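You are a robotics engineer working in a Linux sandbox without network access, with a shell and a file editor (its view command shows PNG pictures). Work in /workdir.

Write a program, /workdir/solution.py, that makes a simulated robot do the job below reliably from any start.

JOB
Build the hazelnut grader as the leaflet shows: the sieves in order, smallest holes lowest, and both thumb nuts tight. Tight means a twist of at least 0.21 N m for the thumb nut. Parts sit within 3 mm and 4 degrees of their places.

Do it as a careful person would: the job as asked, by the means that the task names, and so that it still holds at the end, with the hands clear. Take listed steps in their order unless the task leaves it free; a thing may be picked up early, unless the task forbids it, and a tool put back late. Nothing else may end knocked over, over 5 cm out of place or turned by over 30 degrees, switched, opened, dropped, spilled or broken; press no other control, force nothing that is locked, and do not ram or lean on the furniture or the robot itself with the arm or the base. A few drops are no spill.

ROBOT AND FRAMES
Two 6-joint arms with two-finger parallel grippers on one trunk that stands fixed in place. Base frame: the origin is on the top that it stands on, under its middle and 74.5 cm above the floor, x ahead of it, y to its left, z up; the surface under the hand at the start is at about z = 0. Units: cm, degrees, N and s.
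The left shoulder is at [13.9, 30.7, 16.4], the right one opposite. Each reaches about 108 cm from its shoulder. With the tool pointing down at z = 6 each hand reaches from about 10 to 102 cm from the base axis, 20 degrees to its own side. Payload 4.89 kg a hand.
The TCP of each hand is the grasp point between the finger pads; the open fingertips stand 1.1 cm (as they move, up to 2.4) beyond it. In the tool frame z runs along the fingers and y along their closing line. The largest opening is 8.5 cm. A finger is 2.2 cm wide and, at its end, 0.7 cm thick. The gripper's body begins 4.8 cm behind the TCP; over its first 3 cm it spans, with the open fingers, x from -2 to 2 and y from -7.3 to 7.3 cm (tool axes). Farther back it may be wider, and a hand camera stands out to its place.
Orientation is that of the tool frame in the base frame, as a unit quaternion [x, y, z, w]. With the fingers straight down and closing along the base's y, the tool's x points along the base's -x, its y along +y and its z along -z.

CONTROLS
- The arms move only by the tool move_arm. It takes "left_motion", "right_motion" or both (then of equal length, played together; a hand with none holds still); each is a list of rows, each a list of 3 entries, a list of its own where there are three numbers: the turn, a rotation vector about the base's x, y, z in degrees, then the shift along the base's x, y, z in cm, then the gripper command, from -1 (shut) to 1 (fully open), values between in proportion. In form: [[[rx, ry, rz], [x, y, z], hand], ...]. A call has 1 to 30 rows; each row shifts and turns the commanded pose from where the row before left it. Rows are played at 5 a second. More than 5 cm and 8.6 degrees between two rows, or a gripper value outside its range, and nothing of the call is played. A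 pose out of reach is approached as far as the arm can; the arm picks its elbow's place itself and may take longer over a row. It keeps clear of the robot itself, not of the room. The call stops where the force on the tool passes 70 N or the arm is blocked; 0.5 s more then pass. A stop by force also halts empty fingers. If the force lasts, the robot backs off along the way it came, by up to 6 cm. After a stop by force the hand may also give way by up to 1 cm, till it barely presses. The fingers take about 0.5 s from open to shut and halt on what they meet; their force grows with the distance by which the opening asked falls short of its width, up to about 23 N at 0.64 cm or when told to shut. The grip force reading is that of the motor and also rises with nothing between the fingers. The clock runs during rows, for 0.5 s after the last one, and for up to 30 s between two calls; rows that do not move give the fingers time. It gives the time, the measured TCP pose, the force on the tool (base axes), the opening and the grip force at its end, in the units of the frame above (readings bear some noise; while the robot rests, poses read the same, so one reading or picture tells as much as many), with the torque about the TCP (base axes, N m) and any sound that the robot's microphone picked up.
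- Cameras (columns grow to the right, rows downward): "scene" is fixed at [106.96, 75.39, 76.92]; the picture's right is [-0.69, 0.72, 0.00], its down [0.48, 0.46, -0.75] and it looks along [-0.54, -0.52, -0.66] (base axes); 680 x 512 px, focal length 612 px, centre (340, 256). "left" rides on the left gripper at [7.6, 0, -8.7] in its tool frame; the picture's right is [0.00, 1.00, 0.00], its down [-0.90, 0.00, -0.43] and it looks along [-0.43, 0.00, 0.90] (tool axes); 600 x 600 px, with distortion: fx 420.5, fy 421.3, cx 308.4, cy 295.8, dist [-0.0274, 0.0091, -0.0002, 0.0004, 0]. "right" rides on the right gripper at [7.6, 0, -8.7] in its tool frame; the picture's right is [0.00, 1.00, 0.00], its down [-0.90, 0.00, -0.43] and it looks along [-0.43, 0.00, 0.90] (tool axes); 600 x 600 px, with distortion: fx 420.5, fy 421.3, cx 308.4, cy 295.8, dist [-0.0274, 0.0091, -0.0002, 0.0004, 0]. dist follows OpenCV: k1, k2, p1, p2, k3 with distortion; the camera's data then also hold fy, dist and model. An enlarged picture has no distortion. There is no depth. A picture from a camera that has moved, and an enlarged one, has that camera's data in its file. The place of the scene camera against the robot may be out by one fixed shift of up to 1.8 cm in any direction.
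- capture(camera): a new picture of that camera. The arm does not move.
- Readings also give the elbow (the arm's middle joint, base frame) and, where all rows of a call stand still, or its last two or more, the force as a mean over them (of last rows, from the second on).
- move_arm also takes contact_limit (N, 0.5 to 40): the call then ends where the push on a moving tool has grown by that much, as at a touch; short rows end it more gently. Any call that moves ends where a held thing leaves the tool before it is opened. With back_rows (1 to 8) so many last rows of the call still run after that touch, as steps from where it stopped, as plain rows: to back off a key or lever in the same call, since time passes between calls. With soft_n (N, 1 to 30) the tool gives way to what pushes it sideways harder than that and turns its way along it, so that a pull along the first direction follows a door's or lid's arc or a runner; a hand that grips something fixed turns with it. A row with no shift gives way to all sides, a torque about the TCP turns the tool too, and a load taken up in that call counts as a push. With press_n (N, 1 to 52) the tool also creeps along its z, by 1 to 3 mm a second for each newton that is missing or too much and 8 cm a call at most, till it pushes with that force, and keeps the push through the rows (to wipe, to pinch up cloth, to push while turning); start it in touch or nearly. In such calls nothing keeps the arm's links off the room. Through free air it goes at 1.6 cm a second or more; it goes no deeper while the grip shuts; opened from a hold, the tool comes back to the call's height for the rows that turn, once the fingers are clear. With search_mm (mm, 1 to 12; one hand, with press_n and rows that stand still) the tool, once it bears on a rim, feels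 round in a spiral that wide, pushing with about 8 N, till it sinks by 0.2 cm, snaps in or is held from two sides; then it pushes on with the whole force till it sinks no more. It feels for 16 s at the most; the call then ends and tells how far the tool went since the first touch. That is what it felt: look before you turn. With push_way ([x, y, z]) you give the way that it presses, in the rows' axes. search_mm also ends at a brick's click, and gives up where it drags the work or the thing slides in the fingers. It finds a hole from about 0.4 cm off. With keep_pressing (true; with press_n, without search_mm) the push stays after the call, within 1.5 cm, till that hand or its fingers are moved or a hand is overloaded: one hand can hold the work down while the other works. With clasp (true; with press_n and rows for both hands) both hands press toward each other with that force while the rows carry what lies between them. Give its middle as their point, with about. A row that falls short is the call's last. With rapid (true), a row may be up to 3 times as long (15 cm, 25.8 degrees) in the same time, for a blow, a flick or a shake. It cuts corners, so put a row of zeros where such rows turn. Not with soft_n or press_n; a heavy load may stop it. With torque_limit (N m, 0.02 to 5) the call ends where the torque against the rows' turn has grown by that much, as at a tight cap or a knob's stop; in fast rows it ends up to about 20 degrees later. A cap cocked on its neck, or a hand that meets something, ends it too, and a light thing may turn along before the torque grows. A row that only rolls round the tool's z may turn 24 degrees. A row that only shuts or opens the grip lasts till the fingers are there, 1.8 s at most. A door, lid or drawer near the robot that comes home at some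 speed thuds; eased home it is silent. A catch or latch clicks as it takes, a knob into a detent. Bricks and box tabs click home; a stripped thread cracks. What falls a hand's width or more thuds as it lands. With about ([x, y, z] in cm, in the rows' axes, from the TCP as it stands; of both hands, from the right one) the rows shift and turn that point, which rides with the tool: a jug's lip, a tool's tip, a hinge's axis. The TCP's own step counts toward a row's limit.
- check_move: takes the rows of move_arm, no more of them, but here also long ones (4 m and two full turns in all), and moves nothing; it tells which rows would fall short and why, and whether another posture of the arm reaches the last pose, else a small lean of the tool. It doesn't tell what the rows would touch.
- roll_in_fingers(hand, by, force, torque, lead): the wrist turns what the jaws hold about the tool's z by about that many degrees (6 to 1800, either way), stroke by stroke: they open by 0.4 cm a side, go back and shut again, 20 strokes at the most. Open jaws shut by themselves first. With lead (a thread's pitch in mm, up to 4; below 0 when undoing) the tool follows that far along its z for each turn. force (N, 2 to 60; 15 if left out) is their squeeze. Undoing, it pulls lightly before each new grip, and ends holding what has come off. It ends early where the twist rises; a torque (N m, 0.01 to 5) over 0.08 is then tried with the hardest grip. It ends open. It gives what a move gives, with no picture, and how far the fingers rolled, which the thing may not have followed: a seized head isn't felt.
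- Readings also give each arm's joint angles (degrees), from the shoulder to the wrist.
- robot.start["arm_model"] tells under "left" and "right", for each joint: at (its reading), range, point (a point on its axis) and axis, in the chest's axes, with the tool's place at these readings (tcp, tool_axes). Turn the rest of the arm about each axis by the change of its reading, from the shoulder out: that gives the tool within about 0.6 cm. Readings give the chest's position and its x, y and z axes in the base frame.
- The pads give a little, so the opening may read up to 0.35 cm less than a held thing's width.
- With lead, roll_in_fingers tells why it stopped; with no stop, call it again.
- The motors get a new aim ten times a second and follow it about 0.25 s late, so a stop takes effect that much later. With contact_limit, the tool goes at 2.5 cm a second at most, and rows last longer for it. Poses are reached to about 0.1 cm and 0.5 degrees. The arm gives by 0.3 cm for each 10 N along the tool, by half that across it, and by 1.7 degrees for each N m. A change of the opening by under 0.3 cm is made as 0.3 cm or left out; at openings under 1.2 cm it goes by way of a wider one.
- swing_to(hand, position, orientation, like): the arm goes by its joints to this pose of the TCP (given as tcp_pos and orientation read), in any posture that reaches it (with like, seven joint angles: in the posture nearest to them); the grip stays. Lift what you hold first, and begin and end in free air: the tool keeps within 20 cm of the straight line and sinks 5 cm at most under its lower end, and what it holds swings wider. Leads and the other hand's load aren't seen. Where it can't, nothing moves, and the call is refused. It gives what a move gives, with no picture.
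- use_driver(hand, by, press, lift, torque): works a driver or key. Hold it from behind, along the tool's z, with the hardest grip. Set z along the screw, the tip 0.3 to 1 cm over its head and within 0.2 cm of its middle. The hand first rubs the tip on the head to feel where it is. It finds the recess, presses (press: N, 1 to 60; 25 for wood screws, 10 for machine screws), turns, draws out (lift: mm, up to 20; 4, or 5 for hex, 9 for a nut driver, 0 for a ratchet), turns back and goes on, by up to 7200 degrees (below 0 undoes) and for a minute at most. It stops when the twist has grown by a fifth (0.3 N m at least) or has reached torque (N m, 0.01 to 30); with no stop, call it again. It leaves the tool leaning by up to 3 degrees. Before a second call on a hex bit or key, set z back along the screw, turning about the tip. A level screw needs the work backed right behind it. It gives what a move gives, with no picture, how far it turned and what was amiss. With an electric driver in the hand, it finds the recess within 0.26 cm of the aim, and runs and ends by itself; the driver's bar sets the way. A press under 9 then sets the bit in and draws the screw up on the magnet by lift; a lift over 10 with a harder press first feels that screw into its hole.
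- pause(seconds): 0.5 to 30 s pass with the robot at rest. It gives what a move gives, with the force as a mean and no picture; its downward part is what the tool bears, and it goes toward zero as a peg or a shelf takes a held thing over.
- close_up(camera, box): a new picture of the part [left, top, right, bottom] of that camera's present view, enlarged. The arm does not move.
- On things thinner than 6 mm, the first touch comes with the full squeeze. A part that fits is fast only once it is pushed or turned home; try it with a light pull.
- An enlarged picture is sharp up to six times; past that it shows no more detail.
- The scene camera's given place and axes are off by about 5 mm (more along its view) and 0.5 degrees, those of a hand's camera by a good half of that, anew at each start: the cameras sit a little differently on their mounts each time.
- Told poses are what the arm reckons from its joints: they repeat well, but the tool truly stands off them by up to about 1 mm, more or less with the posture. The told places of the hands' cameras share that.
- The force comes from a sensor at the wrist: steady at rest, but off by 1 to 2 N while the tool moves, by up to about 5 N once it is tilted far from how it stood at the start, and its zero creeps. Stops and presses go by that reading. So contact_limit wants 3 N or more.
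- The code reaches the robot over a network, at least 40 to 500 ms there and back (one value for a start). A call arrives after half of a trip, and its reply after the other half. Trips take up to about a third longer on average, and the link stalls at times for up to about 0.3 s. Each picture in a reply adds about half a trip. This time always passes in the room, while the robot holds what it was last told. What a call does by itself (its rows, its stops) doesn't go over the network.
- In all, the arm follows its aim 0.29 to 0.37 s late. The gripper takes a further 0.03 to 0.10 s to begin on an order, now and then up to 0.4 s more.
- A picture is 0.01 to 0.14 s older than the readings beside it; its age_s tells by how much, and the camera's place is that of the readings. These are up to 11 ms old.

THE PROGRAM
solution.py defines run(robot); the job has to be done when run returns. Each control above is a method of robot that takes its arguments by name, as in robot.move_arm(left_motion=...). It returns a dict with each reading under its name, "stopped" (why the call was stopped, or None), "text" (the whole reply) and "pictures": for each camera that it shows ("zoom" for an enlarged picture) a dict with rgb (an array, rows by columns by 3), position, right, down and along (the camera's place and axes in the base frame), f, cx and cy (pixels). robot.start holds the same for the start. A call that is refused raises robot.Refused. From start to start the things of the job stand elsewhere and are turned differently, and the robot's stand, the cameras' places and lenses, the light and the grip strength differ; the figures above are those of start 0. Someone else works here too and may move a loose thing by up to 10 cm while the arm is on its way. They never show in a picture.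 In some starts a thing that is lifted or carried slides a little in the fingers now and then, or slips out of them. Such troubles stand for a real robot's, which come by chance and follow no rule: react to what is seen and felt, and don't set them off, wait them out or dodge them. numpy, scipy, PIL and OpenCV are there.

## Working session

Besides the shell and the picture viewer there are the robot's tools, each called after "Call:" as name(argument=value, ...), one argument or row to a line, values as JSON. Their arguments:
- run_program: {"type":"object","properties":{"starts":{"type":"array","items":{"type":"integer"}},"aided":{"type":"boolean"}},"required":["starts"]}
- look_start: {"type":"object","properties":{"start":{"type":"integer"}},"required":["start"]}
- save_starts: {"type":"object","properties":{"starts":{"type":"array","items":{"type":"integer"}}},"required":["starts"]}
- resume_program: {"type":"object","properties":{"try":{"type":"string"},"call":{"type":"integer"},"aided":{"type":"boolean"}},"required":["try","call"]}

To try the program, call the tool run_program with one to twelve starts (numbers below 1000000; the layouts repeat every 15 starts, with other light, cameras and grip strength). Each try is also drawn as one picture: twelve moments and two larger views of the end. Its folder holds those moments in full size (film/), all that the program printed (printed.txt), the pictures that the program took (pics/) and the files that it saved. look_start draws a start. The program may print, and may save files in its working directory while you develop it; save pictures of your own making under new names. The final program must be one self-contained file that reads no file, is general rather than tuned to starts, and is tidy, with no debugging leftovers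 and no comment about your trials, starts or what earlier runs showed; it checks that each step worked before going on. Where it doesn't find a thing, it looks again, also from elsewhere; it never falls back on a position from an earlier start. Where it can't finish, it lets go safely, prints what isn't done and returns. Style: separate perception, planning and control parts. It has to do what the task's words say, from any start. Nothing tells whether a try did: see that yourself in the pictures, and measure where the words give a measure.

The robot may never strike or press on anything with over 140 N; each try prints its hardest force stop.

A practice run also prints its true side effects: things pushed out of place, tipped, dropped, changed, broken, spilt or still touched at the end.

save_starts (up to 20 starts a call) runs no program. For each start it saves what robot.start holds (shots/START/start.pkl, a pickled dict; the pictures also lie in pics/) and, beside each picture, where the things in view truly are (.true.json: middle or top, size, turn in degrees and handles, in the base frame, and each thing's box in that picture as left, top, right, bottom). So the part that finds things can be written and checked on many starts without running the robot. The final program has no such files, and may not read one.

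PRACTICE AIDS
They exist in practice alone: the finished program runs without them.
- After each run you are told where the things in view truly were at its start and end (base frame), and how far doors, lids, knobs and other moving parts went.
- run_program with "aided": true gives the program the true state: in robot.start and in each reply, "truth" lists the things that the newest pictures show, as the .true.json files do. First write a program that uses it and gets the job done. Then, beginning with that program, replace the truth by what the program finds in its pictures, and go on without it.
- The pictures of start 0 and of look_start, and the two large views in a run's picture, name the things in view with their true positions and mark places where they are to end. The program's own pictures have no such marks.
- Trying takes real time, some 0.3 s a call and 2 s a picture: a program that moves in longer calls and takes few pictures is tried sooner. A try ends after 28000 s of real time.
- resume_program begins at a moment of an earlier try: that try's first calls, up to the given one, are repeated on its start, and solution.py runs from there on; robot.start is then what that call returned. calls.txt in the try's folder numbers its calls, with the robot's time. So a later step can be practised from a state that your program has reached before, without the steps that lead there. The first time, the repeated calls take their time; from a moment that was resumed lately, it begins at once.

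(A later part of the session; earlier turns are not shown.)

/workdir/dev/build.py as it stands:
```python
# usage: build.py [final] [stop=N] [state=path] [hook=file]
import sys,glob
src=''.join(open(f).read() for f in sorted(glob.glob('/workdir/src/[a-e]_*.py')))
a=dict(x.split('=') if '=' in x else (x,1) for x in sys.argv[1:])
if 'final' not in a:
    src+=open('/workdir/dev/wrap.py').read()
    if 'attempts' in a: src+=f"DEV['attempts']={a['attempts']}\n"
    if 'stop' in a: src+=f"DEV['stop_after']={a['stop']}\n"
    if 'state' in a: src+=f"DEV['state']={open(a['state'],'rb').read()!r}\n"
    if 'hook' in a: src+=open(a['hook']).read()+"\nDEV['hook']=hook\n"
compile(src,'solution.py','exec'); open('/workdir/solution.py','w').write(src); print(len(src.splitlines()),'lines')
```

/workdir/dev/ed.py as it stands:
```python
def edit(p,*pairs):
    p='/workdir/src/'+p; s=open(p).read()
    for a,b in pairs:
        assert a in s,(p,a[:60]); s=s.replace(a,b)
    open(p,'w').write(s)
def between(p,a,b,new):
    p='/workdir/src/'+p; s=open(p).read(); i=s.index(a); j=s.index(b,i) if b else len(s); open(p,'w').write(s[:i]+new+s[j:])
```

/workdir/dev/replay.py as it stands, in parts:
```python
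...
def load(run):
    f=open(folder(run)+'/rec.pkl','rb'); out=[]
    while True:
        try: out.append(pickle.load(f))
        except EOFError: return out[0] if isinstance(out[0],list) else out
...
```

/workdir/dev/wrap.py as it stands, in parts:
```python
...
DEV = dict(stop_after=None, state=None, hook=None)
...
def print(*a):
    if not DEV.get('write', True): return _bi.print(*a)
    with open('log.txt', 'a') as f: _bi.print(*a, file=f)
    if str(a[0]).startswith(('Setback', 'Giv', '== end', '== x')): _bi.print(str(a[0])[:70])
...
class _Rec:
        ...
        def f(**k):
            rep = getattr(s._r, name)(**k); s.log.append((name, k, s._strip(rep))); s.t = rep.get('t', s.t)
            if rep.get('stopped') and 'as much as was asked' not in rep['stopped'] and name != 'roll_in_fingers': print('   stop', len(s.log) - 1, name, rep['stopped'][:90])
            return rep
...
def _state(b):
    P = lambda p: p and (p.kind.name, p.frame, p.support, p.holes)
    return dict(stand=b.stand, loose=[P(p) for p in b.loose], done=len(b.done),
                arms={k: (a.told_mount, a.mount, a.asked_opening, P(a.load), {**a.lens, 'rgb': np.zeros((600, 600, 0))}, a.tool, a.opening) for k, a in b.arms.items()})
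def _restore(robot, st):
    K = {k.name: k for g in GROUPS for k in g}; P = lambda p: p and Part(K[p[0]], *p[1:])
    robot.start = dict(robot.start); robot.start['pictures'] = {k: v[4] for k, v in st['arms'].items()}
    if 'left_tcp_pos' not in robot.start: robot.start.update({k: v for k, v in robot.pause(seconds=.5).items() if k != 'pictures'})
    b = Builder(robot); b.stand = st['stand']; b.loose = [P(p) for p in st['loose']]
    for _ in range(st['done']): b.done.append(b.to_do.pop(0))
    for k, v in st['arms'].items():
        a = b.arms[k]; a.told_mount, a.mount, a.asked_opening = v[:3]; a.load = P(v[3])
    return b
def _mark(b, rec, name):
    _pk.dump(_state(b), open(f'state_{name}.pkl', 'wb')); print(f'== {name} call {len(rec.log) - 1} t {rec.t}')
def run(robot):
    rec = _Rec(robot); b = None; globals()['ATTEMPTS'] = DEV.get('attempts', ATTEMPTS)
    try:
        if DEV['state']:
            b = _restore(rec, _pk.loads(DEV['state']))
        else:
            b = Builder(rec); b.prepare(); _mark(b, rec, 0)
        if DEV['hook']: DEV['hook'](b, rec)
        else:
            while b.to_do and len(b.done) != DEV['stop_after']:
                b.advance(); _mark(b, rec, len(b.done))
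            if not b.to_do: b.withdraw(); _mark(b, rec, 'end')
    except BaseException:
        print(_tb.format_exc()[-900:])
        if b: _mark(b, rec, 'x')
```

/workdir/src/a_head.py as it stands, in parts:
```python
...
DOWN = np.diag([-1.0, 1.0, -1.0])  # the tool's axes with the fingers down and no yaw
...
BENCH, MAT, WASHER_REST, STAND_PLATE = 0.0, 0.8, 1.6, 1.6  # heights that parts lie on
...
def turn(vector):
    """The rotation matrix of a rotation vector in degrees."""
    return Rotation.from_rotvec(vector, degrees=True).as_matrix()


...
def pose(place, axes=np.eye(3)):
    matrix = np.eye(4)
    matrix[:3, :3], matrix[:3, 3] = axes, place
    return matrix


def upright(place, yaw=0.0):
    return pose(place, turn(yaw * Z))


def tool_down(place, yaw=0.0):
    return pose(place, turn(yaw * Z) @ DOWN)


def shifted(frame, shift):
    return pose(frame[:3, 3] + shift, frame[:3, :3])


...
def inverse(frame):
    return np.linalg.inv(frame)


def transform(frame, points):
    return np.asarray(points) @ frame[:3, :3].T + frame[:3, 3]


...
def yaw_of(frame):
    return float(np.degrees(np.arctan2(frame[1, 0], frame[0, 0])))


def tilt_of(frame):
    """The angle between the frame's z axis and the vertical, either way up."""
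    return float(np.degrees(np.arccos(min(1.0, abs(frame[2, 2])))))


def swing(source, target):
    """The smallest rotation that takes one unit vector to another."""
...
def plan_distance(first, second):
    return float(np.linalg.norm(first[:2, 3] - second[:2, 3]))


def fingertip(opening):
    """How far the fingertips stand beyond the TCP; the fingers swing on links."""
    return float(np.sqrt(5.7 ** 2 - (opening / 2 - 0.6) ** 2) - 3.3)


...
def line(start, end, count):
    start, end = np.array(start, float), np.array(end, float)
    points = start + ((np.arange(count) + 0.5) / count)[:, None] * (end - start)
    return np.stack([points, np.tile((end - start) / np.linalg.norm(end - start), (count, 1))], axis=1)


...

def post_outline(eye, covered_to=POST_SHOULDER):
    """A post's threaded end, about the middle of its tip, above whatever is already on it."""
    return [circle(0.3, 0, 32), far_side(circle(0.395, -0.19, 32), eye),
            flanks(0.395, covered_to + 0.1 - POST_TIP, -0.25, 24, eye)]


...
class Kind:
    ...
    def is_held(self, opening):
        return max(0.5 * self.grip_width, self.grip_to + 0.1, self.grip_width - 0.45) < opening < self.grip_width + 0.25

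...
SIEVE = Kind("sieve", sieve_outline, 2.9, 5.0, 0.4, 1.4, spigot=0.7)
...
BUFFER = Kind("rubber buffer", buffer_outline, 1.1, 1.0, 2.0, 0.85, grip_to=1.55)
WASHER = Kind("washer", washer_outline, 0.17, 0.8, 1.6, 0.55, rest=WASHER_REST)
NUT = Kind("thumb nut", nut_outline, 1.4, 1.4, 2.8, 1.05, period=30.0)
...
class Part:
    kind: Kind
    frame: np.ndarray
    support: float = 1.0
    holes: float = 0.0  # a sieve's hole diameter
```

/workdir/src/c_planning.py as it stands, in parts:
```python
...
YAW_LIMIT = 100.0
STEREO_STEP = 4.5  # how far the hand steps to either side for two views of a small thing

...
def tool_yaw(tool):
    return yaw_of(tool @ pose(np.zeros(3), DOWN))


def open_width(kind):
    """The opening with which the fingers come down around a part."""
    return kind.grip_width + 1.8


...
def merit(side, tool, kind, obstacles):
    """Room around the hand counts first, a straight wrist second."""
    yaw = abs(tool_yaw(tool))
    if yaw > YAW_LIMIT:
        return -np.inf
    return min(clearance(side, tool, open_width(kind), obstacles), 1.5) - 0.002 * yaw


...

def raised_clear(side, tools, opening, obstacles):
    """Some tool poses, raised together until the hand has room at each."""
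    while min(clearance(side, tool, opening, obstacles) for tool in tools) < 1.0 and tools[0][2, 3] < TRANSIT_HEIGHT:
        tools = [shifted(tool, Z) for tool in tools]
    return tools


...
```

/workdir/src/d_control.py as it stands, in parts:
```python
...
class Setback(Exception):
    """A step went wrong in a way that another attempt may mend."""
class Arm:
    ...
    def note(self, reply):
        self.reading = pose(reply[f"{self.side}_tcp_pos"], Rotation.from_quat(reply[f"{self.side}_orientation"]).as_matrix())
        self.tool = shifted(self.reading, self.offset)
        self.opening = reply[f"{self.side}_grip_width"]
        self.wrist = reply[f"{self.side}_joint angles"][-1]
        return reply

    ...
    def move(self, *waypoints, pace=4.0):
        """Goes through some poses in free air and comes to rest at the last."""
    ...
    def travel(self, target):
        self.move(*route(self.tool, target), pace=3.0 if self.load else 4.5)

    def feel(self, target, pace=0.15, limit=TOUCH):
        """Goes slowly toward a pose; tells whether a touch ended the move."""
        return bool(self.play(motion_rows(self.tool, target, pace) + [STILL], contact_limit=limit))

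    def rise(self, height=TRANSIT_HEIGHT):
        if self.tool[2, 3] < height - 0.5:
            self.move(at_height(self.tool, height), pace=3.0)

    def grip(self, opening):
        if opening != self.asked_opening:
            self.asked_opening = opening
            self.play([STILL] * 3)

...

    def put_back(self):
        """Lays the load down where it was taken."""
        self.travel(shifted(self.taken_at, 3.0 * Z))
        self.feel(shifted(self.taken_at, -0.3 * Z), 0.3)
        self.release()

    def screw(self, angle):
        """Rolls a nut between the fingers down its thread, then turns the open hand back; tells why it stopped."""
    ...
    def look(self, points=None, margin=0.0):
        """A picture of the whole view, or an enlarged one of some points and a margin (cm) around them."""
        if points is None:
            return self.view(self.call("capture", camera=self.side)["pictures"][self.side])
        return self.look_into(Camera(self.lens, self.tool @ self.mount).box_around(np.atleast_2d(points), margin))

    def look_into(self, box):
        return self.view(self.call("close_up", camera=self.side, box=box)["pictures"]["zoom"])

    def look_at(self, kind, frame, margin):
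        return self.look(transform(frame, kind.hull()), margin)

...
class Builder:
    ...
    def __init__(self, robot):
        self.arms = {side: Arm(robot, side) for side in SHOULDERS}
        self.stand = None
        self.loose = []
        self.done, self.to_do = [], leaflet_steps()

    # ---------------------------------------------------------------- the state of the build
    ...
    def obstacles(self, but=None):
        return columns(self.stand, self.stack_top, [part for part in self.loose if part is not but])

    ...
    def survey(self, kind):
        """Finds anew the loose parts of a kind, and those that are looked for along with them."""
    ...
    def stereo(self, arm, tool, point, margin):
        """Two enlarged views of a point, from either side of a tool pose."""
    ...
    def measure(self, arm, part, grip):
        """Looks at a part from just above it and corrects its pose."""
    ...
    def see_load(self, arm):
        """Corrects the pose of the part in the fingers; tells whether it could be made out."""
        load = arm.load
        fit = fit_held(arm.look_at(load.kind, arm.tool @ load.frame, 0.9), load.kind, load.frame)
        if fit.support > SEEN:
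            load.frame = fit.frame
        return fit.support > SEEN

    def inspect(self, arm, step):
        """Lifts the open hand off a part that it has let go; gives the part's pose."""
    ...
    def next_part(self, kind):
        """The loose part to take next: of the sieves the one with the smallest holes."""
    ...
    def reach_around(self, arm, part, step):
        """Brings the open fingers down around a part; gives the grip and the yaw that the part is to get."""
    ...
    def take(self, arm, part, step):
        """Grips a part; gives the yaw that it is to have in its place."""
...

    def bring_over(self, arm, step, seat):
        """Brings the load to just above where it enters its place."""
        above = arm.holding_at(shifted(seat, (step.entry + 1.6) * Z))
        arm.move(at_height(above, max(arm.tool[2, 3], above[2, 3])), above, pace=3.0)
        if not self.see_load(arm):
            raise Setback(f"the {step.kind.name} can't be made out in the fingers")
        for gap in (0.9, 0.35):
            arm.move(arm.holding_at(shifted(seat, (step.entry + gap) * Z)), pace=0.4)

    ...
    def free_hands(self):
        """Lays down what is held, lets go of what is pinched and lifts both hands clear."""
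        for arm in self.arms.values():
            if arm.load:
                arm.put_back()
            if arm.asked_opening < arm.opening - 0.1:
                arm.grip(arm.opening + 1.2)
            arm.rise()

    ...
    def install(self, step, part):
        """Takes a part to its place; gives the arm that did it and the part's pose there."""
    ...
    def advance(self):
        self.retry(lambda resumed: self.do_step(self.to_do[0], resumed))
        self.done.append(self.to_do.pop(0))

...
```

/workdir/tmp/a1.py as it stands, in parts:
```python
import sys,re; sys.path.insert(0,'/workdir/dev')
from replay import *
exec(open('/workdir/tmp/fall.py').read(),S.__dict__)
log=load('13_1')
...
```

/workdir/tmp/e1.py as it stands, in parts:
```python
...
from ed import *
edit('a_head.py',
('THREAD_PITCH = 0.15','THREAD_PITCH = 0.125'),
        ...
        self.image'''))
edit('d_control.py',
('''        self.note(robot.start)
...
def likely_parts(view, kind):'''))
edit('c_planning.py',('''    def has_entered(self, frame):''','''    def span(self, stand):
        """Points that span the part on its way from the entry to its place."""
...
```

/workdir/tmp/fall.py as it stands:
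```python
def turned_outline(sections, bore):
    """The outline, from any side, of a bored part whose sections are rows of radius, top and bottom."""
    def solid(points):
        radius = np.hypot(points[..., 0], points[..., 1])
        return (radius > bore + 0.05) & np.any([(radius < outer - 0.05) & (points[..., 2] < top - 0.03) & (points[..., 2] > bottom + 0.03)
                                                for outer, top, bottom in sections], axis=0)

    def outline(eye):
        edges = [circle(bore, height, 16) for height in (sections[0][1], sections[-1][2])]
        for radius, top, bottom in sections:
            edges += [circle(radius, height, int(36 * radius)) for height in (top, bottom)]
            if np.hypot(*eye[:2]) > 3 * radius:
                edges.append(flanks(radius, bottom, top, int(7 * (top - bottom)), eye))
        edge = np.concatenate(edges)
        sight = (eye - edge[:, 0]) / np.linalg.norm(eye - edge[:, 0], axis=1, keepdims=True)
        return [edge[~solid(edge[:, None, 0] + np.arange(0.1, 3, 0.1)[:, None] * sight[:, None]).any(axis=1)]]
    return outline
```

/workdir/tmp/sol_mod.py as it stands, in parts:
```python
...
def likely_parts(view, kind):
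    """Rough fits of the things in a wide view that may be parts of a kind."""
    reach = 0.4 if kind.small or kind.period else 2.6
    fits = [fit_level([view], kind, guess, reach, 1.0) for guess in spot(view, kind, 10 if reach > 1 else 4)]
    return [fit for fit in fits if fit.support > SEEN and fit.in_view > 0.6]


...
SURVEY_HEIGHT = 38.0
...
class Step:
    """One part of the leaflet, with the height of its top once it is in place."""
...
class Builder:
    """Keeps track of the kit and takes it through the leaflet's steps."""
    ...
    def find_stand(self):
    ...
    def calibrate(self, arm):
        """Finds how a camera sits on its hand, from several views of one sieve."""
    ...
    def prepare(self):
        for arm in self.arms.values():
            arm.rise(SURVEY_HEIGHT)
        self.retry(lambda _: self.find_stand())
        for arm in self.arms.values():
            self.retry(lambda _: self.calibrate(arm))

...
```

View /workdir/tmp/m.png

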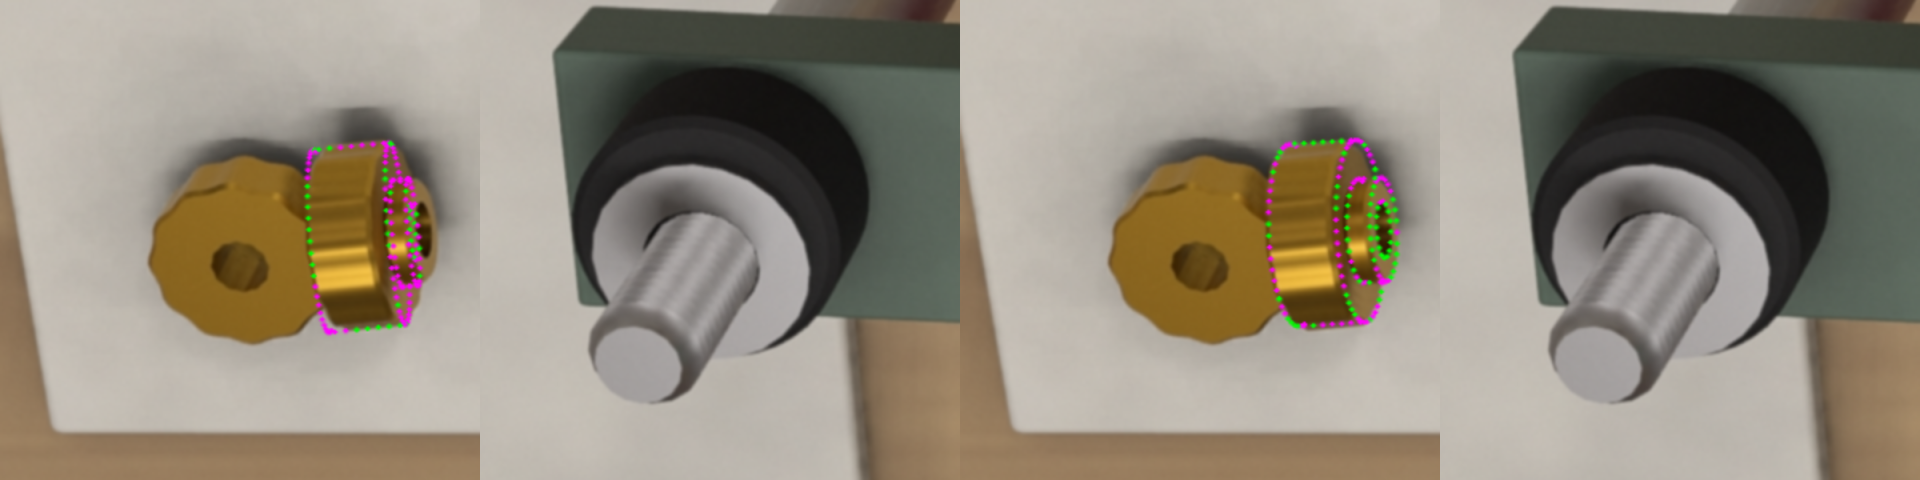

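```bash
cd /workdir/dev; cat > ../tmp/e2.py <<'E'
import sys; sys.path.insert(0,'/workdir/dev')
from ed import *
edit('a_head.py',
('''def post_outline(eye''',open('/workdir/tmp/fall.py').read()+'''

def post_outline(eye'''),
('''    holes: float = 0.0  # a sieve's hole diameter
''','''    holes: float = 0.0  # a sieve's hole diameter

    @property
    def fallen(self):
        return self.frame[2, 2] < 0.7

    @property
    def middle(self):
        """The middle of what the fingers hold of a small part."""
        return transform(self.frame, -0.5 * Z)
'''))
edit('c_planning.py',
('''STEREO_STEP =''','''LEAN_ONTO_CAMERA, LEAN_OFF_CAMERA = -35.0, 50.0  # how far the hand can lean with its fingertips on the bench
STEREO_STEP ='''),
('''def raised_clear(''','''def leaning(part, point, yaw, lean):
    """The tool pose whose pads hold a point, with the hand leaning about the closing line."""
    axes = turn(yaw * Z) @ turn(lean * Y) @ DOWN
    return pose(point - axes @ [-0.5 * np.sign(lean), 0, fingertip(part.kind.grip_width) - 0.5], axes)


def plan_tipping(side, part, spots, obstacles):
    """Where to grip a fallen part, and where to let it go so that it ends a quarter turn nearer to upright."""
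    axis = part.frame[:3, 2]
    if axis[2] < -0.7:
        options = [(leaning(part, part.middle + 0.4 * Z, yaw, LEAN_ONTO_CAMERA), LEAN_OFF_CAMERA) for yaw in range(-90, 91, 30)]
    else:
        bearing = np.degrees(np.arctan2(axis[1], axis[0]))
        options = [(leaning(part, part.middle, bearing + 180, 0.0), LEAN_OFF_CAMERA),
                   (leaning(part, part.middle, bearing, 0.0), LEAN_ONTO_CAMERA if part.kind is NUT else LEAN_OFF_CAMERA)]
    taking, lean = max(options, key=lambda option: merit(side, option[0], part.kind, obstacles))
    placing = max((leaning(part, spot + 0.6 * Z, yaw, lean) for spot in spots for yaw in (-90, 0, 90)),
                  key=lambda tool: merit(side, tool, part.kind, obstacles) - 0.001 * plan_distance(tool, taking))
    return taking, placing


def raised_clear('''))
edit('d_control.py',
('''        self.loose = []
        self.done''','''        self.loose = []
        self.vacant = []  # level places that parts were taken from
        self.done'''),
('''    def bring_over(self''','''    def tip(self, arm, part):
        """Takes a fallen part and lays it down on a vacant place, turned by a quarter toward upright."""
        taking, placing = plan_tipping(arm.side, part, self.vacant, self.obstacles(but=part))
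        print("   tip", [(np.round(t[:3, 3], 1), round(tool_yaw(t)), round(tilt_of(t)), round(merit(arm.side, t, part.kind, self.obstacles(but=part)), 1)) for t in (taking, placing)])
        arm.rise()
        arm.grip(open_width(part.kind))
        arm.travel(shifted(taking, 4.0 * Z))
        arm.move(shifted(taking, 2.5 * Z), pace=0.6)
        arm.feel(taking, 0.3)
        arm.grip(part.kind.grip_to)
        if not part.kind.is_held(arm.opening):
            raise Setback(f"the fingers missed the {part.kind.name}")
        arm.load, arm.taken_at = Part(part.kind, inverse(arm.tool) @ part.frame), arm.tool
        arm.put_down(placing)
        arm.rise()
        return placing @ inverse(taking) @ part.frame

    def bring_over(self'''),
('''    def put_back(self):
        """Lays the load down where it was taken."""
        self.travel(shifted(self.taken_at, 3.0 * Z))
        self.feel(shifted(self.taken_at, -0.3 * Z), 0.3)
''','''    def put_down(self, tool):
        """Lowers the load till it touches, at a tool pose or a little above it, and lets go."""
        self.travel(shifted(tool, 3.0 * Z))
        self.feel(shifted(tool, -0.3 * Z), 0.3)
'''),
('arm.put_back()','arm.put_down(arm.taken_at)'))
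E
python ../tmp/e2.py; cd ..; python - <<'E'
import pickle
for s in range(15):
    d=pickle.load(open(f'/workdir/shots/{s}/start.pkl','rb')); print(s,d['left_tcp_pos'],end='; ')
E
cat > dev/k2.py <<'E'
def _truth(rec, arm, *names):
    r = rec.pause(seconds=.5)
    return [(t['name'][:6], t['centre'], t['yaw'], t['tilt']) for t in r.get('truth', []) if any(n in t['name'] for n in names)]
def _shots(b, rec, arm, p, tag):
    print('shots', tag, len(rec.log))
    b.stereo(arm, tool_down(p + 7 * Z), p, 2.5)
    t = _truth(rec, arm, 'nut', 'buffer', 'washer'); t = min(t, key=lambda e: np.linalg.norm(np.array(e[1][:2]) - p[:2]) + 2*(e[0][:3] not in tag)); print(tag, t)
    arm.travel(tool_down((44, 46, 38))); arm.look(np.array(t[1]), 2.4)
    return np.array(t[1])
def tight_test(b, rec):
    arm = b.arms['left']
    b.to_do = [b.to_do[i] for i in (9, 10, 12, 14)]
    while len(b.to_do) > 1: b.advance(); _mark(b, rec, len(b.done))
    step = b.to_do[0]
    arm, frame = b.install(step, b.next_part(NUT)); _mark(b, rec, 'n')
    b.reach_around(arm, Part(NUT, upright(frame[:3, 3], yaw_of(frame))), step)
    for k in range(5):
        r = arm.screw(1800.0); arm.look_at(NUT, frame, 1.5)
        print(_truth(rec, arm, 'nut', 'stand', 'bar', 'buffer'))
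        if r['stopped'] or r['fingers rolled'] < 700: break
    arm.grip(0.0); print('zero', rec.pause(seconds=1)['left_torque'], arm.opening)
    for k in range(8):
        r = arm.note(rec.move_arm(left_motion=[[[0, 0, -0.5], [0, 0, 0], -1]] * 3 + [[[0, 0, 0], [0, 0, 0], -1]] * 2, torque_limit=.3))
        print(k, round(tool_yaw(arm.tool), 1), r['left_torque'], r['left_wrist_force'], r['left_finger_force'], r['stopped'])
        if abs(r['left_torque'][2]) > .4: break
    arm.grip(4.6); b.inspect(arm, step); print(_truth(rec, arm, 'nut', 'stand', 'bar', 'buffer'))
def tip_test(b, rec):
    arm = b.arms['left']; b.to_do = b.to_do[10:]; b.survey(NUT)
    big = [f.frame for f in likely_parts(arm.look(), SIEVE)]; b.loose += [Part(SIEVE, f) for f in big]
    print([(p.kind.name, np.round(p.frame[:3, 3], 1)) for p in b.loose])
    flip = pose(np.zeros(3), turn(180 * X))
    nut = min((p for p in b.loose if p.kind is NUT), key=lambda p: -p.frame[1, 3]); b.measure(arm, nut, tool_down(Z * 1.3))
    b.vacant = [np.array([52, 60, MAT])]
    fake = Part(NUT, pose(nut.middle - 0.8 * Z, turn(180 * X))); b.loose.remove(nut)
    end = b.tip(arm, fake); c = _shots(b, rec, arm, transform(end, -.5 * Z), 'thumb side')
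    a = end[:3, 2] * [1, 1, 0]; a /= np.linalg.norm(a); R = swing(Z, a)
    end = b.tip(arm, Part(NUT, pose(c + .3 * a, R))); c = _shots(b, rec, arm, transform(end, -.5 * Z), 'thumb flipped'); _mark(b, rec, 'f')
    for box in [[left, 170, left + 240, 410] for left in (180, 360)]: arm.look_into(box)
    end = b.tip(arm, Part(NUT, pose(c - .7 * Z, turn(180 * X)))); c = _shots(b, rec, arm, transform(end, -.5 * Z), 'thumb side2')
    for box in [[left, 170, left + 240, 410] for left in (180, 360)]: arm.look_into(box)
    a = end[:3, 2] * [1, 1, 0]; a /= np.linalg.norm(a); R = swing(Z, a)
    end = b.tip(arm, Part(NUT, pose(c + .7 * a, R))); c = _shots(b, rec, arm, transform(end, -.5 * Z), 'thumb upright')
def buffer_test(b, rec):
    arm = b.arms['left']; steps = b.to_do = b.to_do[10:]; b.survey(NUT)
    big = [f.frame for f in likely_parts(arm.look(), SIEVE)]; b.loose += [Part(SIEVE, f) for f in big]
    try:
        w = b.next_part(WASHER); b.take(arm, w, steps[2]); arm.put_down(shifted(arm.taken_at, (-4.5, 0, -.2))); arm.rise()
        c = _shots(b, rec, arm, w.frame[:3, 3] + (-4.5, 0, -.8), 'washer flat')
        for box in [[left, 170, left + 240, 410] for left in (180, 360)]: arm.look_into(box)
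        w = Part(WASHER, upright(c + .08 * Z))
        b.take(arm, w, steps[2]); print('took', arm.opening, arm.taken_at[:3, 3], arm.load.frame[:3, 3]); arm.rise(); b.see_load(arm); print(arm.opening, arm.load.frame[:3, 3], tilt_of(arm.load.frame), _truth(rec, arm, 'washer'))
        arm.put_down(arm.taken_at); arm.rise()
    except Setback as s:
        print('Setback', s); b.free_hands()
    buf = max((p for p in b.loose if p.kind is BUFFER), key=lambda p: p.frame[0, 3]); b.measure(arm, buf, tool_down(Z * 1.3))
    b.vacant = [np.array([52, 60, MAT])]; b.loose.remove(buf)
    end = b.tip(arm, Part(BUFFER, pose(buf.middle - 0.55 * Z, turn(180 * X)))); c = _shots(b, rec, arm, transform(end, -.5 * Z), 'rubber side')
    for box in [[left, 170, left + 240, 410] for left in (180, 360)]: arm.look_into(box)
    a = end[:3, 2] * [1, 1, 0]; a /= np.linalg.norm(a); R = swing(Z, a)
    end = b.tip(arm, Part(BUFFER, pose(c + .55 * a, R))); c = _shots(b, rec, arm, transform(end, -.5 * Z), 'rubber upright')
def hook(b, rec):
    x = rec.start['left_tcp_pos'][0]
    TESTS[min(TESTS, key=lambda k: abs(k - x))](b, rec)
E
```

```text
0 [43.54, 52.14, 28.7]; 1 [51.9, 56.01, 29.24]; 2 [41.67, 43.31, 33.34]; 3 [51.02, 51.08, 32.4]; 4 [44.51, 52.55, 25.68]; 5 [43.13, 43.22, 35.96]; 6 [51.82, 56.78, 25.79]; 7 [44.22, 56.48, 27.33]; 8 [47.98, 57.35, 34.42]; 9 [55.22, 53.0, 33.3]; 10 [47.53, 55.21, 28.6]; 11 [54.65, 49.98, 30.07]; 12 [44.96, 49.02, 27.69]; 13 [56.27, 50.93, 29.55]; 14 [40.72, 50.28, 34.51]; 
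```

```bash
cd /workdir; python - <<'E'
s=open('dev/k2.py').read()
s=s.replace("""    arm = b.arms['left']; b.to_do = b.to_do[10:]; b.survey(NUT)
    big = [f.frame for f in likely_parts(arm.look(), SIEVE)]; b.loose += [Part(SIEVE, f) for f in big]
""","""    arm = _clear(b)
""").replace("""    arm = b.arms['left']; steps = b.to_do = b.to_do[10:]; b.survey(NUT)
    big = [f.frame for f in likely_parts(arm.look(), SIEVE)]; b.loose += [Part(SIEVE, f) for f in big]
""","""    arm = _clear(b); steps = b.to_do
""").replace("b.vacant = [np.array([52, 60, MAT])]; ","").replace("    b.vacant = [np.array([52, 60, MAT])]\n","")
s=s.replace("def tight_test","""def _clear(b):
    arm = b.arms['left']; b.to_do = b.to_do[10:]; b.survey(NUT)
    big = [Part(SIEVE, f.frame) for f in likely_parts(arm.look(), SIEVE) if f.frame[1, 3] > 25]; b.loose += big
    one = min(big, key=lambda p: np.linalg.norm(p.frame[:2, 3] - (51, 47)))
    b.install(Step(SIEVE, 4.5), one); b.vacant = [one.frame[:3, 3] * [1, 1, 0] + MAT * Z]
    return arm
def tight_test""")
s+="""TESTS = {43.54: tight_test, 41.67: tight_test, 51.02: tight_test, 47.98: tip_test, 55.22: tip_test, 47.53: buffer_test, 54.65: buffer_test}
"""
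open('dev/k2.py','w').write(s)
s=open('dev/wrap.py').read()
s=s.replace("b = Builder(rec); b.prepare(); _mark(b, rec, 0)","""b = Builder(rec)
            if DEV['hook']:
                for arm in b.arms.values(): arm.rise(SURVEY_HEIGHT)
                b.find_stand(); b.calibrate(b.arms['left'])
            else: b.prepare()
            _mark(b, rec, 0)""")
s=s.replace("dict(stand=b.stand,","dict(vacant=b.vacant, stand=b.stand,").replace("b.stand = st['stand'];","b.stand = st['stand']; b.vacant = st.get('vacant', []);")
open('dev/wrap.py','w').write(s)
E
python dev/build.py attempts=3 hook=dev/k2.py
```

```text
1611 lines
```

Call:
run_program(
  starts=[0,2,3,8,9,10,11],
  aided=true,
)

```text
start 0: the program ran to its end; ended at 609 s after 265 calls; force stops 0; side effects: none; picture: runs/015_start0/film.png
truly, at the start (base frame, cm): sieve stand middle [45.9, 15.5, 13.0], turned 90.0 degrees; catch pan middle [60.4, -4.4, 2.3], turned 92.0 degrees; sieve middle [38.4, -5.2, 2.3], turned 92.0 degrees; sieve middle [50.9, 33.5, 2.3], turned 90.0 degrees; sieve middle [61.2, -26.4, 2.3], turned 92.0 degrees; sieve middle [37.9, 47.0, 2.3], turned 90.0 degrees; sieve middle [39.2, -27.2, 2.3], turned 92.0 degrees; sieve middle [49.8, -15.8, 2.3], turned 92.0 degrees; sieve middle [50.9, 47.0, 2.3], turned 90.0 degrees; sieve lid middle [37.9, 33.5, 2.2], turned 90.0 degrees; clamp bar middle [42.9, 58.0, 1.3], turned -180.0 degrees; rubber buffer middle [56.4, 58.0, 1.4], turned 90.0 degrees; washer middle [62.9, 46.5, 1.7], turned 90.0 degrees; rubber buffer middle [62.4, 58.0, 1.4], turned 90.0 degrees; washer middle [62.9, 51.0, 1.7], turned 90.0 degrees; thumb nut middle [61.9, 31.5, 1.5], turned 90.0 degrees
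truly, at the end (base frame, cm): sieve stand middle [45.8, 15.5, 13.0], turned 90.0 degrees; catch pan middle [60.4, -4.4, 2.3], turned 92.0 degrees; sieve middle [38.4, -5.2, 2.3], turned 92.0 degrees; sieve middle [50.9, 33.5, 2.3], turned 90.0 degrees; sieve middle [61.2, -26.4, 2.3], turned 92.0 degrees; sieve middle [37.9, 47.0, 2.3], turned 90.0 degrees; sieve middle [39.2, -27.2, 2.3], turned 92.0 degrees; sieve middle [49.8, -15.8, 2.3], turned 92.0 degrees; sieve middle [48.6, 55.5, 2.3], turned 88.0 degrees; sieve lid middle [37.9, 33.5, 2.2], turned 90.0 degrees; clamp bar middle [45.8, 15.4, 22.6], turned 90.0 degrees; rubber buffer middle [45.8, 7.6, 23.6], turned 90.0 degrees; washer middle [62.9, 46.5, 1.7], turned 90.0 degrees; rubber buffer middle [62.3, 58.0, 1.4], turned 90.0 degrees; washer middle [45.8, 7.7, 24.2], turned 89.0 degrees; thumb nut middle [45.8, 7.7, 25.0], turned 78.0 degrees
Setback: the clamp bar sits askew.
Setback: the rubber buffer won't go into its place.

start 2: the program ran to its end; ended at 432 s after 181 calls; force stops 0; side effects: none; picture: runs/015_start2/film.png
truly, at the start (base frame, cm): sieve stand middle [47.1, 15.2, 13.0], turned 89.0 degrees; catch pan middle [61.0, -2.7, 2.3], turned 90.0 degrees; sieve middle [39.0, -2.6, 2.3], turned 90.0 degrees; sieve middle [50.9, 33.5, 2.3], turned 90.0 degrees; sieve middle [61.0, -24.7, 2.3], turned 90.0 degrees; sieve middle [37.9, 47.0, 2.3], turned 90.0 degrees; sieve middle [39.0, -24.6, 2.3], turned 90.0 degrees; sieve middle [50.0, -13.6, 2.3], turned 90.0 degrees; sieve middle [50.9, 47.0, 2.3], turned 90.0 degrees; sieve lid middle [37.9, 33.5, 2.2], turned 90.0 degrees; clamp bar middle [42.9, 58.0, 1.3], turned -180.0 degrees; rubber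 buffer middle [56.4, 58.0, 1.4], turned 90.0 degrees; washer middle [62.9, 46.5, 1.7], turned 90.0 degrees; rubber buffer middle [62.4, 58.0, 1.4], turned 90.0 degrees; washer middle [62.9, 51.0, 1.7], turned 90.0 degrees; thumb nut middle [61.9, 31.5, 1.5], turned 90.0 degrees
truly, at the end (base frame, cm): sieve stand middle [47.0, 15.2, 13.0], turned 89.0 degrees; catch pan middle [61.0, -2.7, 2.3], turned 90.0 degrees; sieve middle [39.0, -2.6, 2.3], turned 90.0 degrees; sieve middle [50.9, 33.5, 2.3], turned 90.0 degrees; sieve middle [61.0, -24.7, 2.3], turned 90.0 degrees; sieve middle [37.9, 47.0, 2.3], turned 90.0 degrees; sieve middle [39.0, -24.6, 2.3], turned 90.0 degrees; sieve middle [50.0, -13.6, 2.3], turned 90.0 degrees; sieve middle [50.9, 47.0, 2.3], turned 90.0 degrees; sieve lid middle [37.9, 33.5, 2.2], turned 90.0 degrees; clamp bar middle [47.1, 15.1, 22.6], turned -91.0 degrees; rubber buffer middle [46.9, 7.4, 23.6], turned 88.0 degrees; washer middle [62.9, 46.5, 1.7], turned 90.0 degrees; rubber buffer middle [62.4, 58.0, 1.4], turned 90.0 degrees; washer middle [46.9, 7.3, 24.2], turned 88.0 degrees; thumb nut middle [46.9, 7.4, 25.0], turned 80.0 degrees

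start 3: the program ran to its end; ended at 473 s after 176 calls; force stops 0; side effects: none; picture: runs/015_start3/film.png
truly, at the start (base frame, cm): sieve stand middle [46.4, 15.3, 13.0], turned 88.0 degrees; catch pan middle [60.8, -4.8, 2.3], turned 92.0 degrees; sieve middle [38.9, -5.4, 2.3], turned 92.0 degrees; sieve middle [50.9, 33.5, 2.3], turned 90.0 degrees; sieve middle [61.5, -26.8, 2.3], turned 92.0 degrees; sieve middle [37.9, 47.0, 2.3], turned 90.0 degrees; sieve middle [39.5, -27.4, 2.3], turned 92.0 degrees; sieve middle [50.2, -16.1, 2.3], turned 92.0 degrees; sieve middle [50.9, 47.0, 2.3], turned 90.0 degrees; sieve lid middle [37.9, 33.5, 2.2], turned 90.0 degrees; clamp bar middle [42.9, 58.0, 1.3], turned -180.0 degrees; rubber buffer middle [56.4, 58.0, 1.4], turned 90.0 degrees; washer middle [62.9, 46.5, 1.7], turned 90.0 degrees; rubber buffer middle [62.4, 58.0, 1.4], turned 90.0 degrees; washer middle [62.9, 51.0, 1.7], turned 90.0 degrees; thumb nut middle [61.9, 31.5, 1.5], turned 90.0 degrees
truly, at the end (base frame, cm): sieve stand middle [46.3, 15.3, 13.0], turned 87.0 degrees; catch pan middle [60.8, -4.8, 2.3], turned 92.0 degrees; sieve middle [38.9, -5.4, 2.3], turned 92.0 degrees; sieve middle [50.9, 33.5, 2.3], turned 90.0 degrees; sieve middle [61.5, -26.8, 2.3], turned 92.0 degrees; sieve middle [37.9, 47.0, 2.3], turned 90.0 degrees; sieve middle [39.5, -27.4, 2.3], turned 92.0 degrees; sieve middle [50.2, -16.1, 2.3], turned 92.0 degrees; sieve middle [50.9, 47.0, 2.3], turned 90.0 degrees; sieve lid middle [37.9, 33.5, 2.2], turned 90.0 degrees; clamp bar middle [46.4, 15.3, 22.6], turned -93.0 degrees; rubber buffer middle [45.9, 7.5, 23.6], turned 87.0 degrees; washer middle [62.9, 46.5, 1.7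], turned 90.0 degrees; rubber buffer middle [62.4, 58.0, 1.4], turned 90.0 degrees; washer middle [46.0, 7.5, 24.2], turned 87.0 degrees; thumb nut middle [46.0, 7.5, 25.0], turned 74.0 degrees

start 8: the program ran to its end; ended at 174 s after 78 calls; force stops 0; side effects: gr right is still touched; picture: runs/015_start8/film.png
truly, at the start (base frame, cm): sieve stand middle [47.6, 15.3, 13.0], turned 88.0 degrees; catch pan middle [60.7, -4.8, 2.3], turned 87.0 degrees; sieve middle [38.7, -3.7, 2.3], turned 87.0 degrees; sieve middle [50.9, 33.5, 2.3], turned 90.0 degrees; sieve middle [59.6, -26.8, 2.3], turned 87.0 degrees; sieve middle [37.9, 47.0, 2.3], turned 90.0 degrees; sieve middle [37.6, -25.6, 2.3], turned 87.0 degrees; sieve middle [49.2, -15.2, 2.3], turned 87.0 degrees; sieve middle [50.9, 47.0, 2.3], turned 90.0 degrees; sieve lid middle [37.9, 33.5, 2.2], turned 90.0 degrees; clamp bar middle [42.9, 58.0, 1.3], turned -180.0 degrees; rubber buffer middle [56.4, 58.0, 1.4], turned 90.0 degrees; washer middle [62.9, 46.5, 1.7], turned 90.0 degrees; rubber buffer middle [62.4, 58.0, 1.4], turned 90.0 degrees; washer middle [62.9, 51.0, 1.7], turned 90.0 degrees; thumb nut middle [61.9, 31.5, 1.5], turned 90.0 degrees
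truly, at the end (base frame, cm): sieve stand middle [47.6, 15.3, 13.0], turned 88.0 degrees; catch pan middle [60.7, -4.8, 2.3], turned 87.0 degrees; sieve middle [38.7, -3.7, 2.3], turned 87.0 degrees; sieve middle [51.0, 33.5, 2.3], turned 90.0 degrees; sieve middle [59.6, -26.8, 2.3], turned 87.0 degrees; sieve middle [38.0, 47.0, 2.3], turned 90.0 degrees; sieve middle [37.6, -25.6, 2.3], turned 87.0 degrees; sieve middle [49.2, -15.2, 2.3], turned 87.0 degrees; sieve middle [47.6, 15.3, 3.1], turned 148.0 degrees; sieve lid middle [38.0, 33.5, 2.2], turned 90.0 degrees; clamp bar middle [43.0, 58.0, 1.3], turned 180.0 degrees; rubber buffer middle [56.5, 58.0, 1.4], turned 90.0 degrees; washer middle [63.0, 46.5, 1.7], turned 90.0 degrees; rubber buffer middle [62.5, 58.0, 1.4], turned 90.0 degrees; washer middle [63.0, 51.0, 1.7], turned 90.0 degrees; thumb nut middle [61.9, 34.5, 1.5], turned 91.0 degrees
== x call 78 t 174.3

start 9: the program ran to its end; ended at 82 s after 43 calls; force stops 0; side effects: none; picture: runs/015_start9/film.png
truly, at the start (base frame, cm): sieve stand middle [45.9, 15.5, 13.0], turned 90.0 degrees; catch pan middle [58.9, -3.1, 2.3], turned 89.0 degrees; sieve middle [36.9, -2.6, 2.3], turned 89.0 degrees; sieve middle [50.9, 33.5, 2.3], turned 90.0 degrees; sieve middle [58.4, -25.1, 2.3], turned 89.0 degrees; sieve middle [37.9, 47.0, 2.3], turned 90.0 degrees; sieve middle [36.4, -24.6, 2.3], turned 89.0 degrees; sieve middle [47.7, -13.9, 2.3], turned 89.0 degrees; sieve middle [50.9, 47.0, 2.3], turned 90.0 degrees; sieve lid middle [37.9, 33.5, 2.2], turned 90.0 degrees; clamp bar middle [42.9, 58.0, 1.3], turned -180.0 degrees; rubber buffer middle [56.4, 58.0, 1.4], turned 90.0 degrees; washer middle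 [62.9, 46.5, 1.7], turned 90.0 degrees; rubber buffer middle [62.4, 58.0, 1.4], turned 90.0 degrees; washer middle [62.9, 51.0, 1.7], turned 90.0 degrees; thumb nut middle [61.9, 31.5, 1.5], turned 90.0 degrees
truly, at the end (base frame, cm): sieve stand middle [45.9, 15.5, 13.0], turned 90.0 degrees; catch pan middle [58.9, -3.1, 2.3], turned 89.0 degrees; sieve middle [36.9, -2.6, 2.3], turned 89.0 degrees; sieve middle [50.9, 33.5, 2.3], turned 90.0 degrees; sieve middle [58.4, -25.1, 2.3], turned 89.0 degrees; sieve middle [37.9, 47.0, 2.3], turned 90.0 degrees; sieve middle [36.4, -24.6, 2.3], turned 89.0 degrees; sieve middle [47.7, -13.9, 2.3], turned 89.0 degrees; sieve middle [47.8, 44.3, 2.3], turned 88.0 degrees; sieve lid middle [37.9, 33.5, 2.2], turned 90.0 degrees; clamp bar middle [42.9, 58.0, 1.3], turned -180.0 degrees; rubber buffer middle [56.4, 58.0, 1.4], turned 90.0 degrees; washer middle [62.9, 46.5, 1.7], turned 90.0 degrees; rubber buffer middle [62.4, 58.0, 1.4], turned 90.0 degrees; washer middle [62.9, 51.0, 1.7], turned 90.0 degrees; thumb nut middle [61.9, 31.5, 1.5], turned 90.0 degrees
== x call 43 t 81.5

start 10: the program ran to its end; ended at 162 s after 85 calls; force stops 0; side effects: none; picture: runs/015_start10/film.png
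truly, at the start (base frame, cm): sieve stand middle [50.6, 15.4, 13.0], turned 93.0 degrees; catch pan middle [61.3, -5.1, 2.3], turned 84.0 degrees; sieve middle [39.4, -3.0, 2.3], turned 84.0 degrees; sieve middle [50.9, 33.5, 2.3], turned 90.0 degrees; sieve middle [59.1, -27.0, 2.3], turned 84.0 degrees; sieve middle [37.9, 47.0, 2.3], turned 90.0 degrees; sieve middle [37.2, -24.9, 2.3], turned 84.0 degrees; sieve middle [49.2, -15.0, 2.3], turned 84.0 degrees; sieve middle [50.9, 47.0, 2.3], turned 90.0 degrees; sieve lid middle [37.9, 33.5, 2.2], turned 90.0 degrees; clamp bar middle [42.9, 58.0, 1.3], turned -180.0 degrees; rubber buffer middle [56.4, 58.0, 1.4], turned 90.0 degrees; washer middle [62.9, 46.5, 1.7], turned 90.0 degrees; rubber buffer middle [62.4, 58.0, 1.4], turned 90.0 degrees; washer middle [62.9, 51.0, 1.7], turned 90.0 degrees; thumb nut middle [61.9, 31.5, 1.5], turned 90.0 degrees
truly, at the end (base frame, cm): sieve stand middle [50.6, 15.4, 13.0], turned 93.0 degrees; catch pan middle [61.3, -5.1, 2.3], turned 84.0 degrees; sieve middle [39.4, -3.0, 2.3], turned 84.0 degrees; sieve middle [50.9, 33.5, 2.3], turned 90.0 degrees; sieve middle [59.1, -27.0, 2.3], turned 84.0 degrees; sieve middle [37.9, 47.0, 2.3], turned 90.0 degrees; sieve middle [37.2, -24.9, 2.3], turned 84.0 degrees; sieve middle [49.2, -15.0, 2.3], turned 84.0 degrees; sieve middle [50.6, 15.4, 3.1], turned 34.0 degrees; sieve lid middle [37.9, 33.5, 2.2], turned 90.0 degrees; clamp bar middle [42.9, 58.0, 1.3], turned -180.0 degrees; rubber buffer middle [56.4, 58.0, 1.4], turned 90.0 degrees; washer middle [62.9, 46.5, 1.7], turned 90.0 degrees; rubber buffer middle [62.4, 58.0, 1.4], turned 90.0 degrees; washer middle [58.3, 50.9, 0.9], turned 76.0 degrees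; thumb nut middle [61.9, 31.5, 1.5], turned 90.0 degrees
Setback
== x call 85 t 162.0

start 11: the program ran to its end; ended at 207 s after 90 calls; force stops 0; side effects: none; picture: runs/015_start11/film.png
truly, at the start (base frame, cm): sieve stand middle [47.2, 15.6, 13.0], turned 91.0 degrees; catch pan middle [59.6, -4.0, 2.3], turned 87.0 degrees; sieve middle [37.6, -3.0, 2.3], turned 87.0 degrees; sieve middle [50.9, 33.5, 2.3], turned 90.0 degrees; sieve middle [58.6, -26.0, 2.3], turned 87.0 degrees; sieve middle [37.9, 47.0, 2.3], turned 90.0 degrees; sieve middle [36.6, -25.0, 2.3], turned 87.0 degrees; sieve middle [48.1, -14.5, 2.3], turned 87.0 degrees; sieve middle [50.9, 47.0, 2.3], turned 90.0 degrees; sieve lid middle [37.9, 33.5, 2.2], turned 90.0 degrees; clamp bar middle [42.9, 58.0, 1.3], turned -180.0 degrees; rubber buffer middle [56.4, 58.0, 1.4], turned 90.0 degrees; washer middle [62.9, 46.5, 1.7], turned 90.0 degrees; rubber buffer middle [62.4, 58.0, 1.4], turned 90.0 degrees; washer middle [62.9, 51.0, 1.7], turned 90.0 degrees; thumb nut middle [61.9, 31.5, 1.5], turned 90.0 degrees
truly, at the end (base frame, cm): sieve stand middle [47.2, 15.6, 13.0], turned 91.0 degrees; catch pan middle [59.6, -4.0, 2.3], turned 87.0 degrees; sieve middle [37.6, -3.0, 2.3], turned 87.0 degrees; sieve middle [50.9, 33.5, 2.3], turned 90.0 degrees; sieve middle [58.6, -26.0, 2.3], turned 87.0 degrees; sieve middle [37.9, 47.0, 2.3], turned 90.0 degrees; sieve middle [36.6, -25.0, 2.3], turned 87.0 degrees; sieve middle [48.1, -14.5, 2.3], turned 87.0 degrees; sieve middle [47.3, 15.5, 3.1], turned 32.0 degrees; sieve lid middle [37.9, 33.5, 2.2], turned 90.0 degrees; clamp bar middle [42.9, 58.0, 1.3], turned -180.0 degrees;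 rubber buffer middle [56.4, 58.0, 1.4], turned 90.0 degrees; washer middle [62.9, 46.5, 1.7], turned 90.0 degrees; rubber buffer middle [62.4, 58.0, 1.4], turned 90.0 degrees; washer middle [58.4, 51.0, 0.9], turned 90.0 degrees; thumb nut middle [61.9, 31.5, 1.5], turned 90.0 degrees
Setback
== x call 90 t 206.6
```

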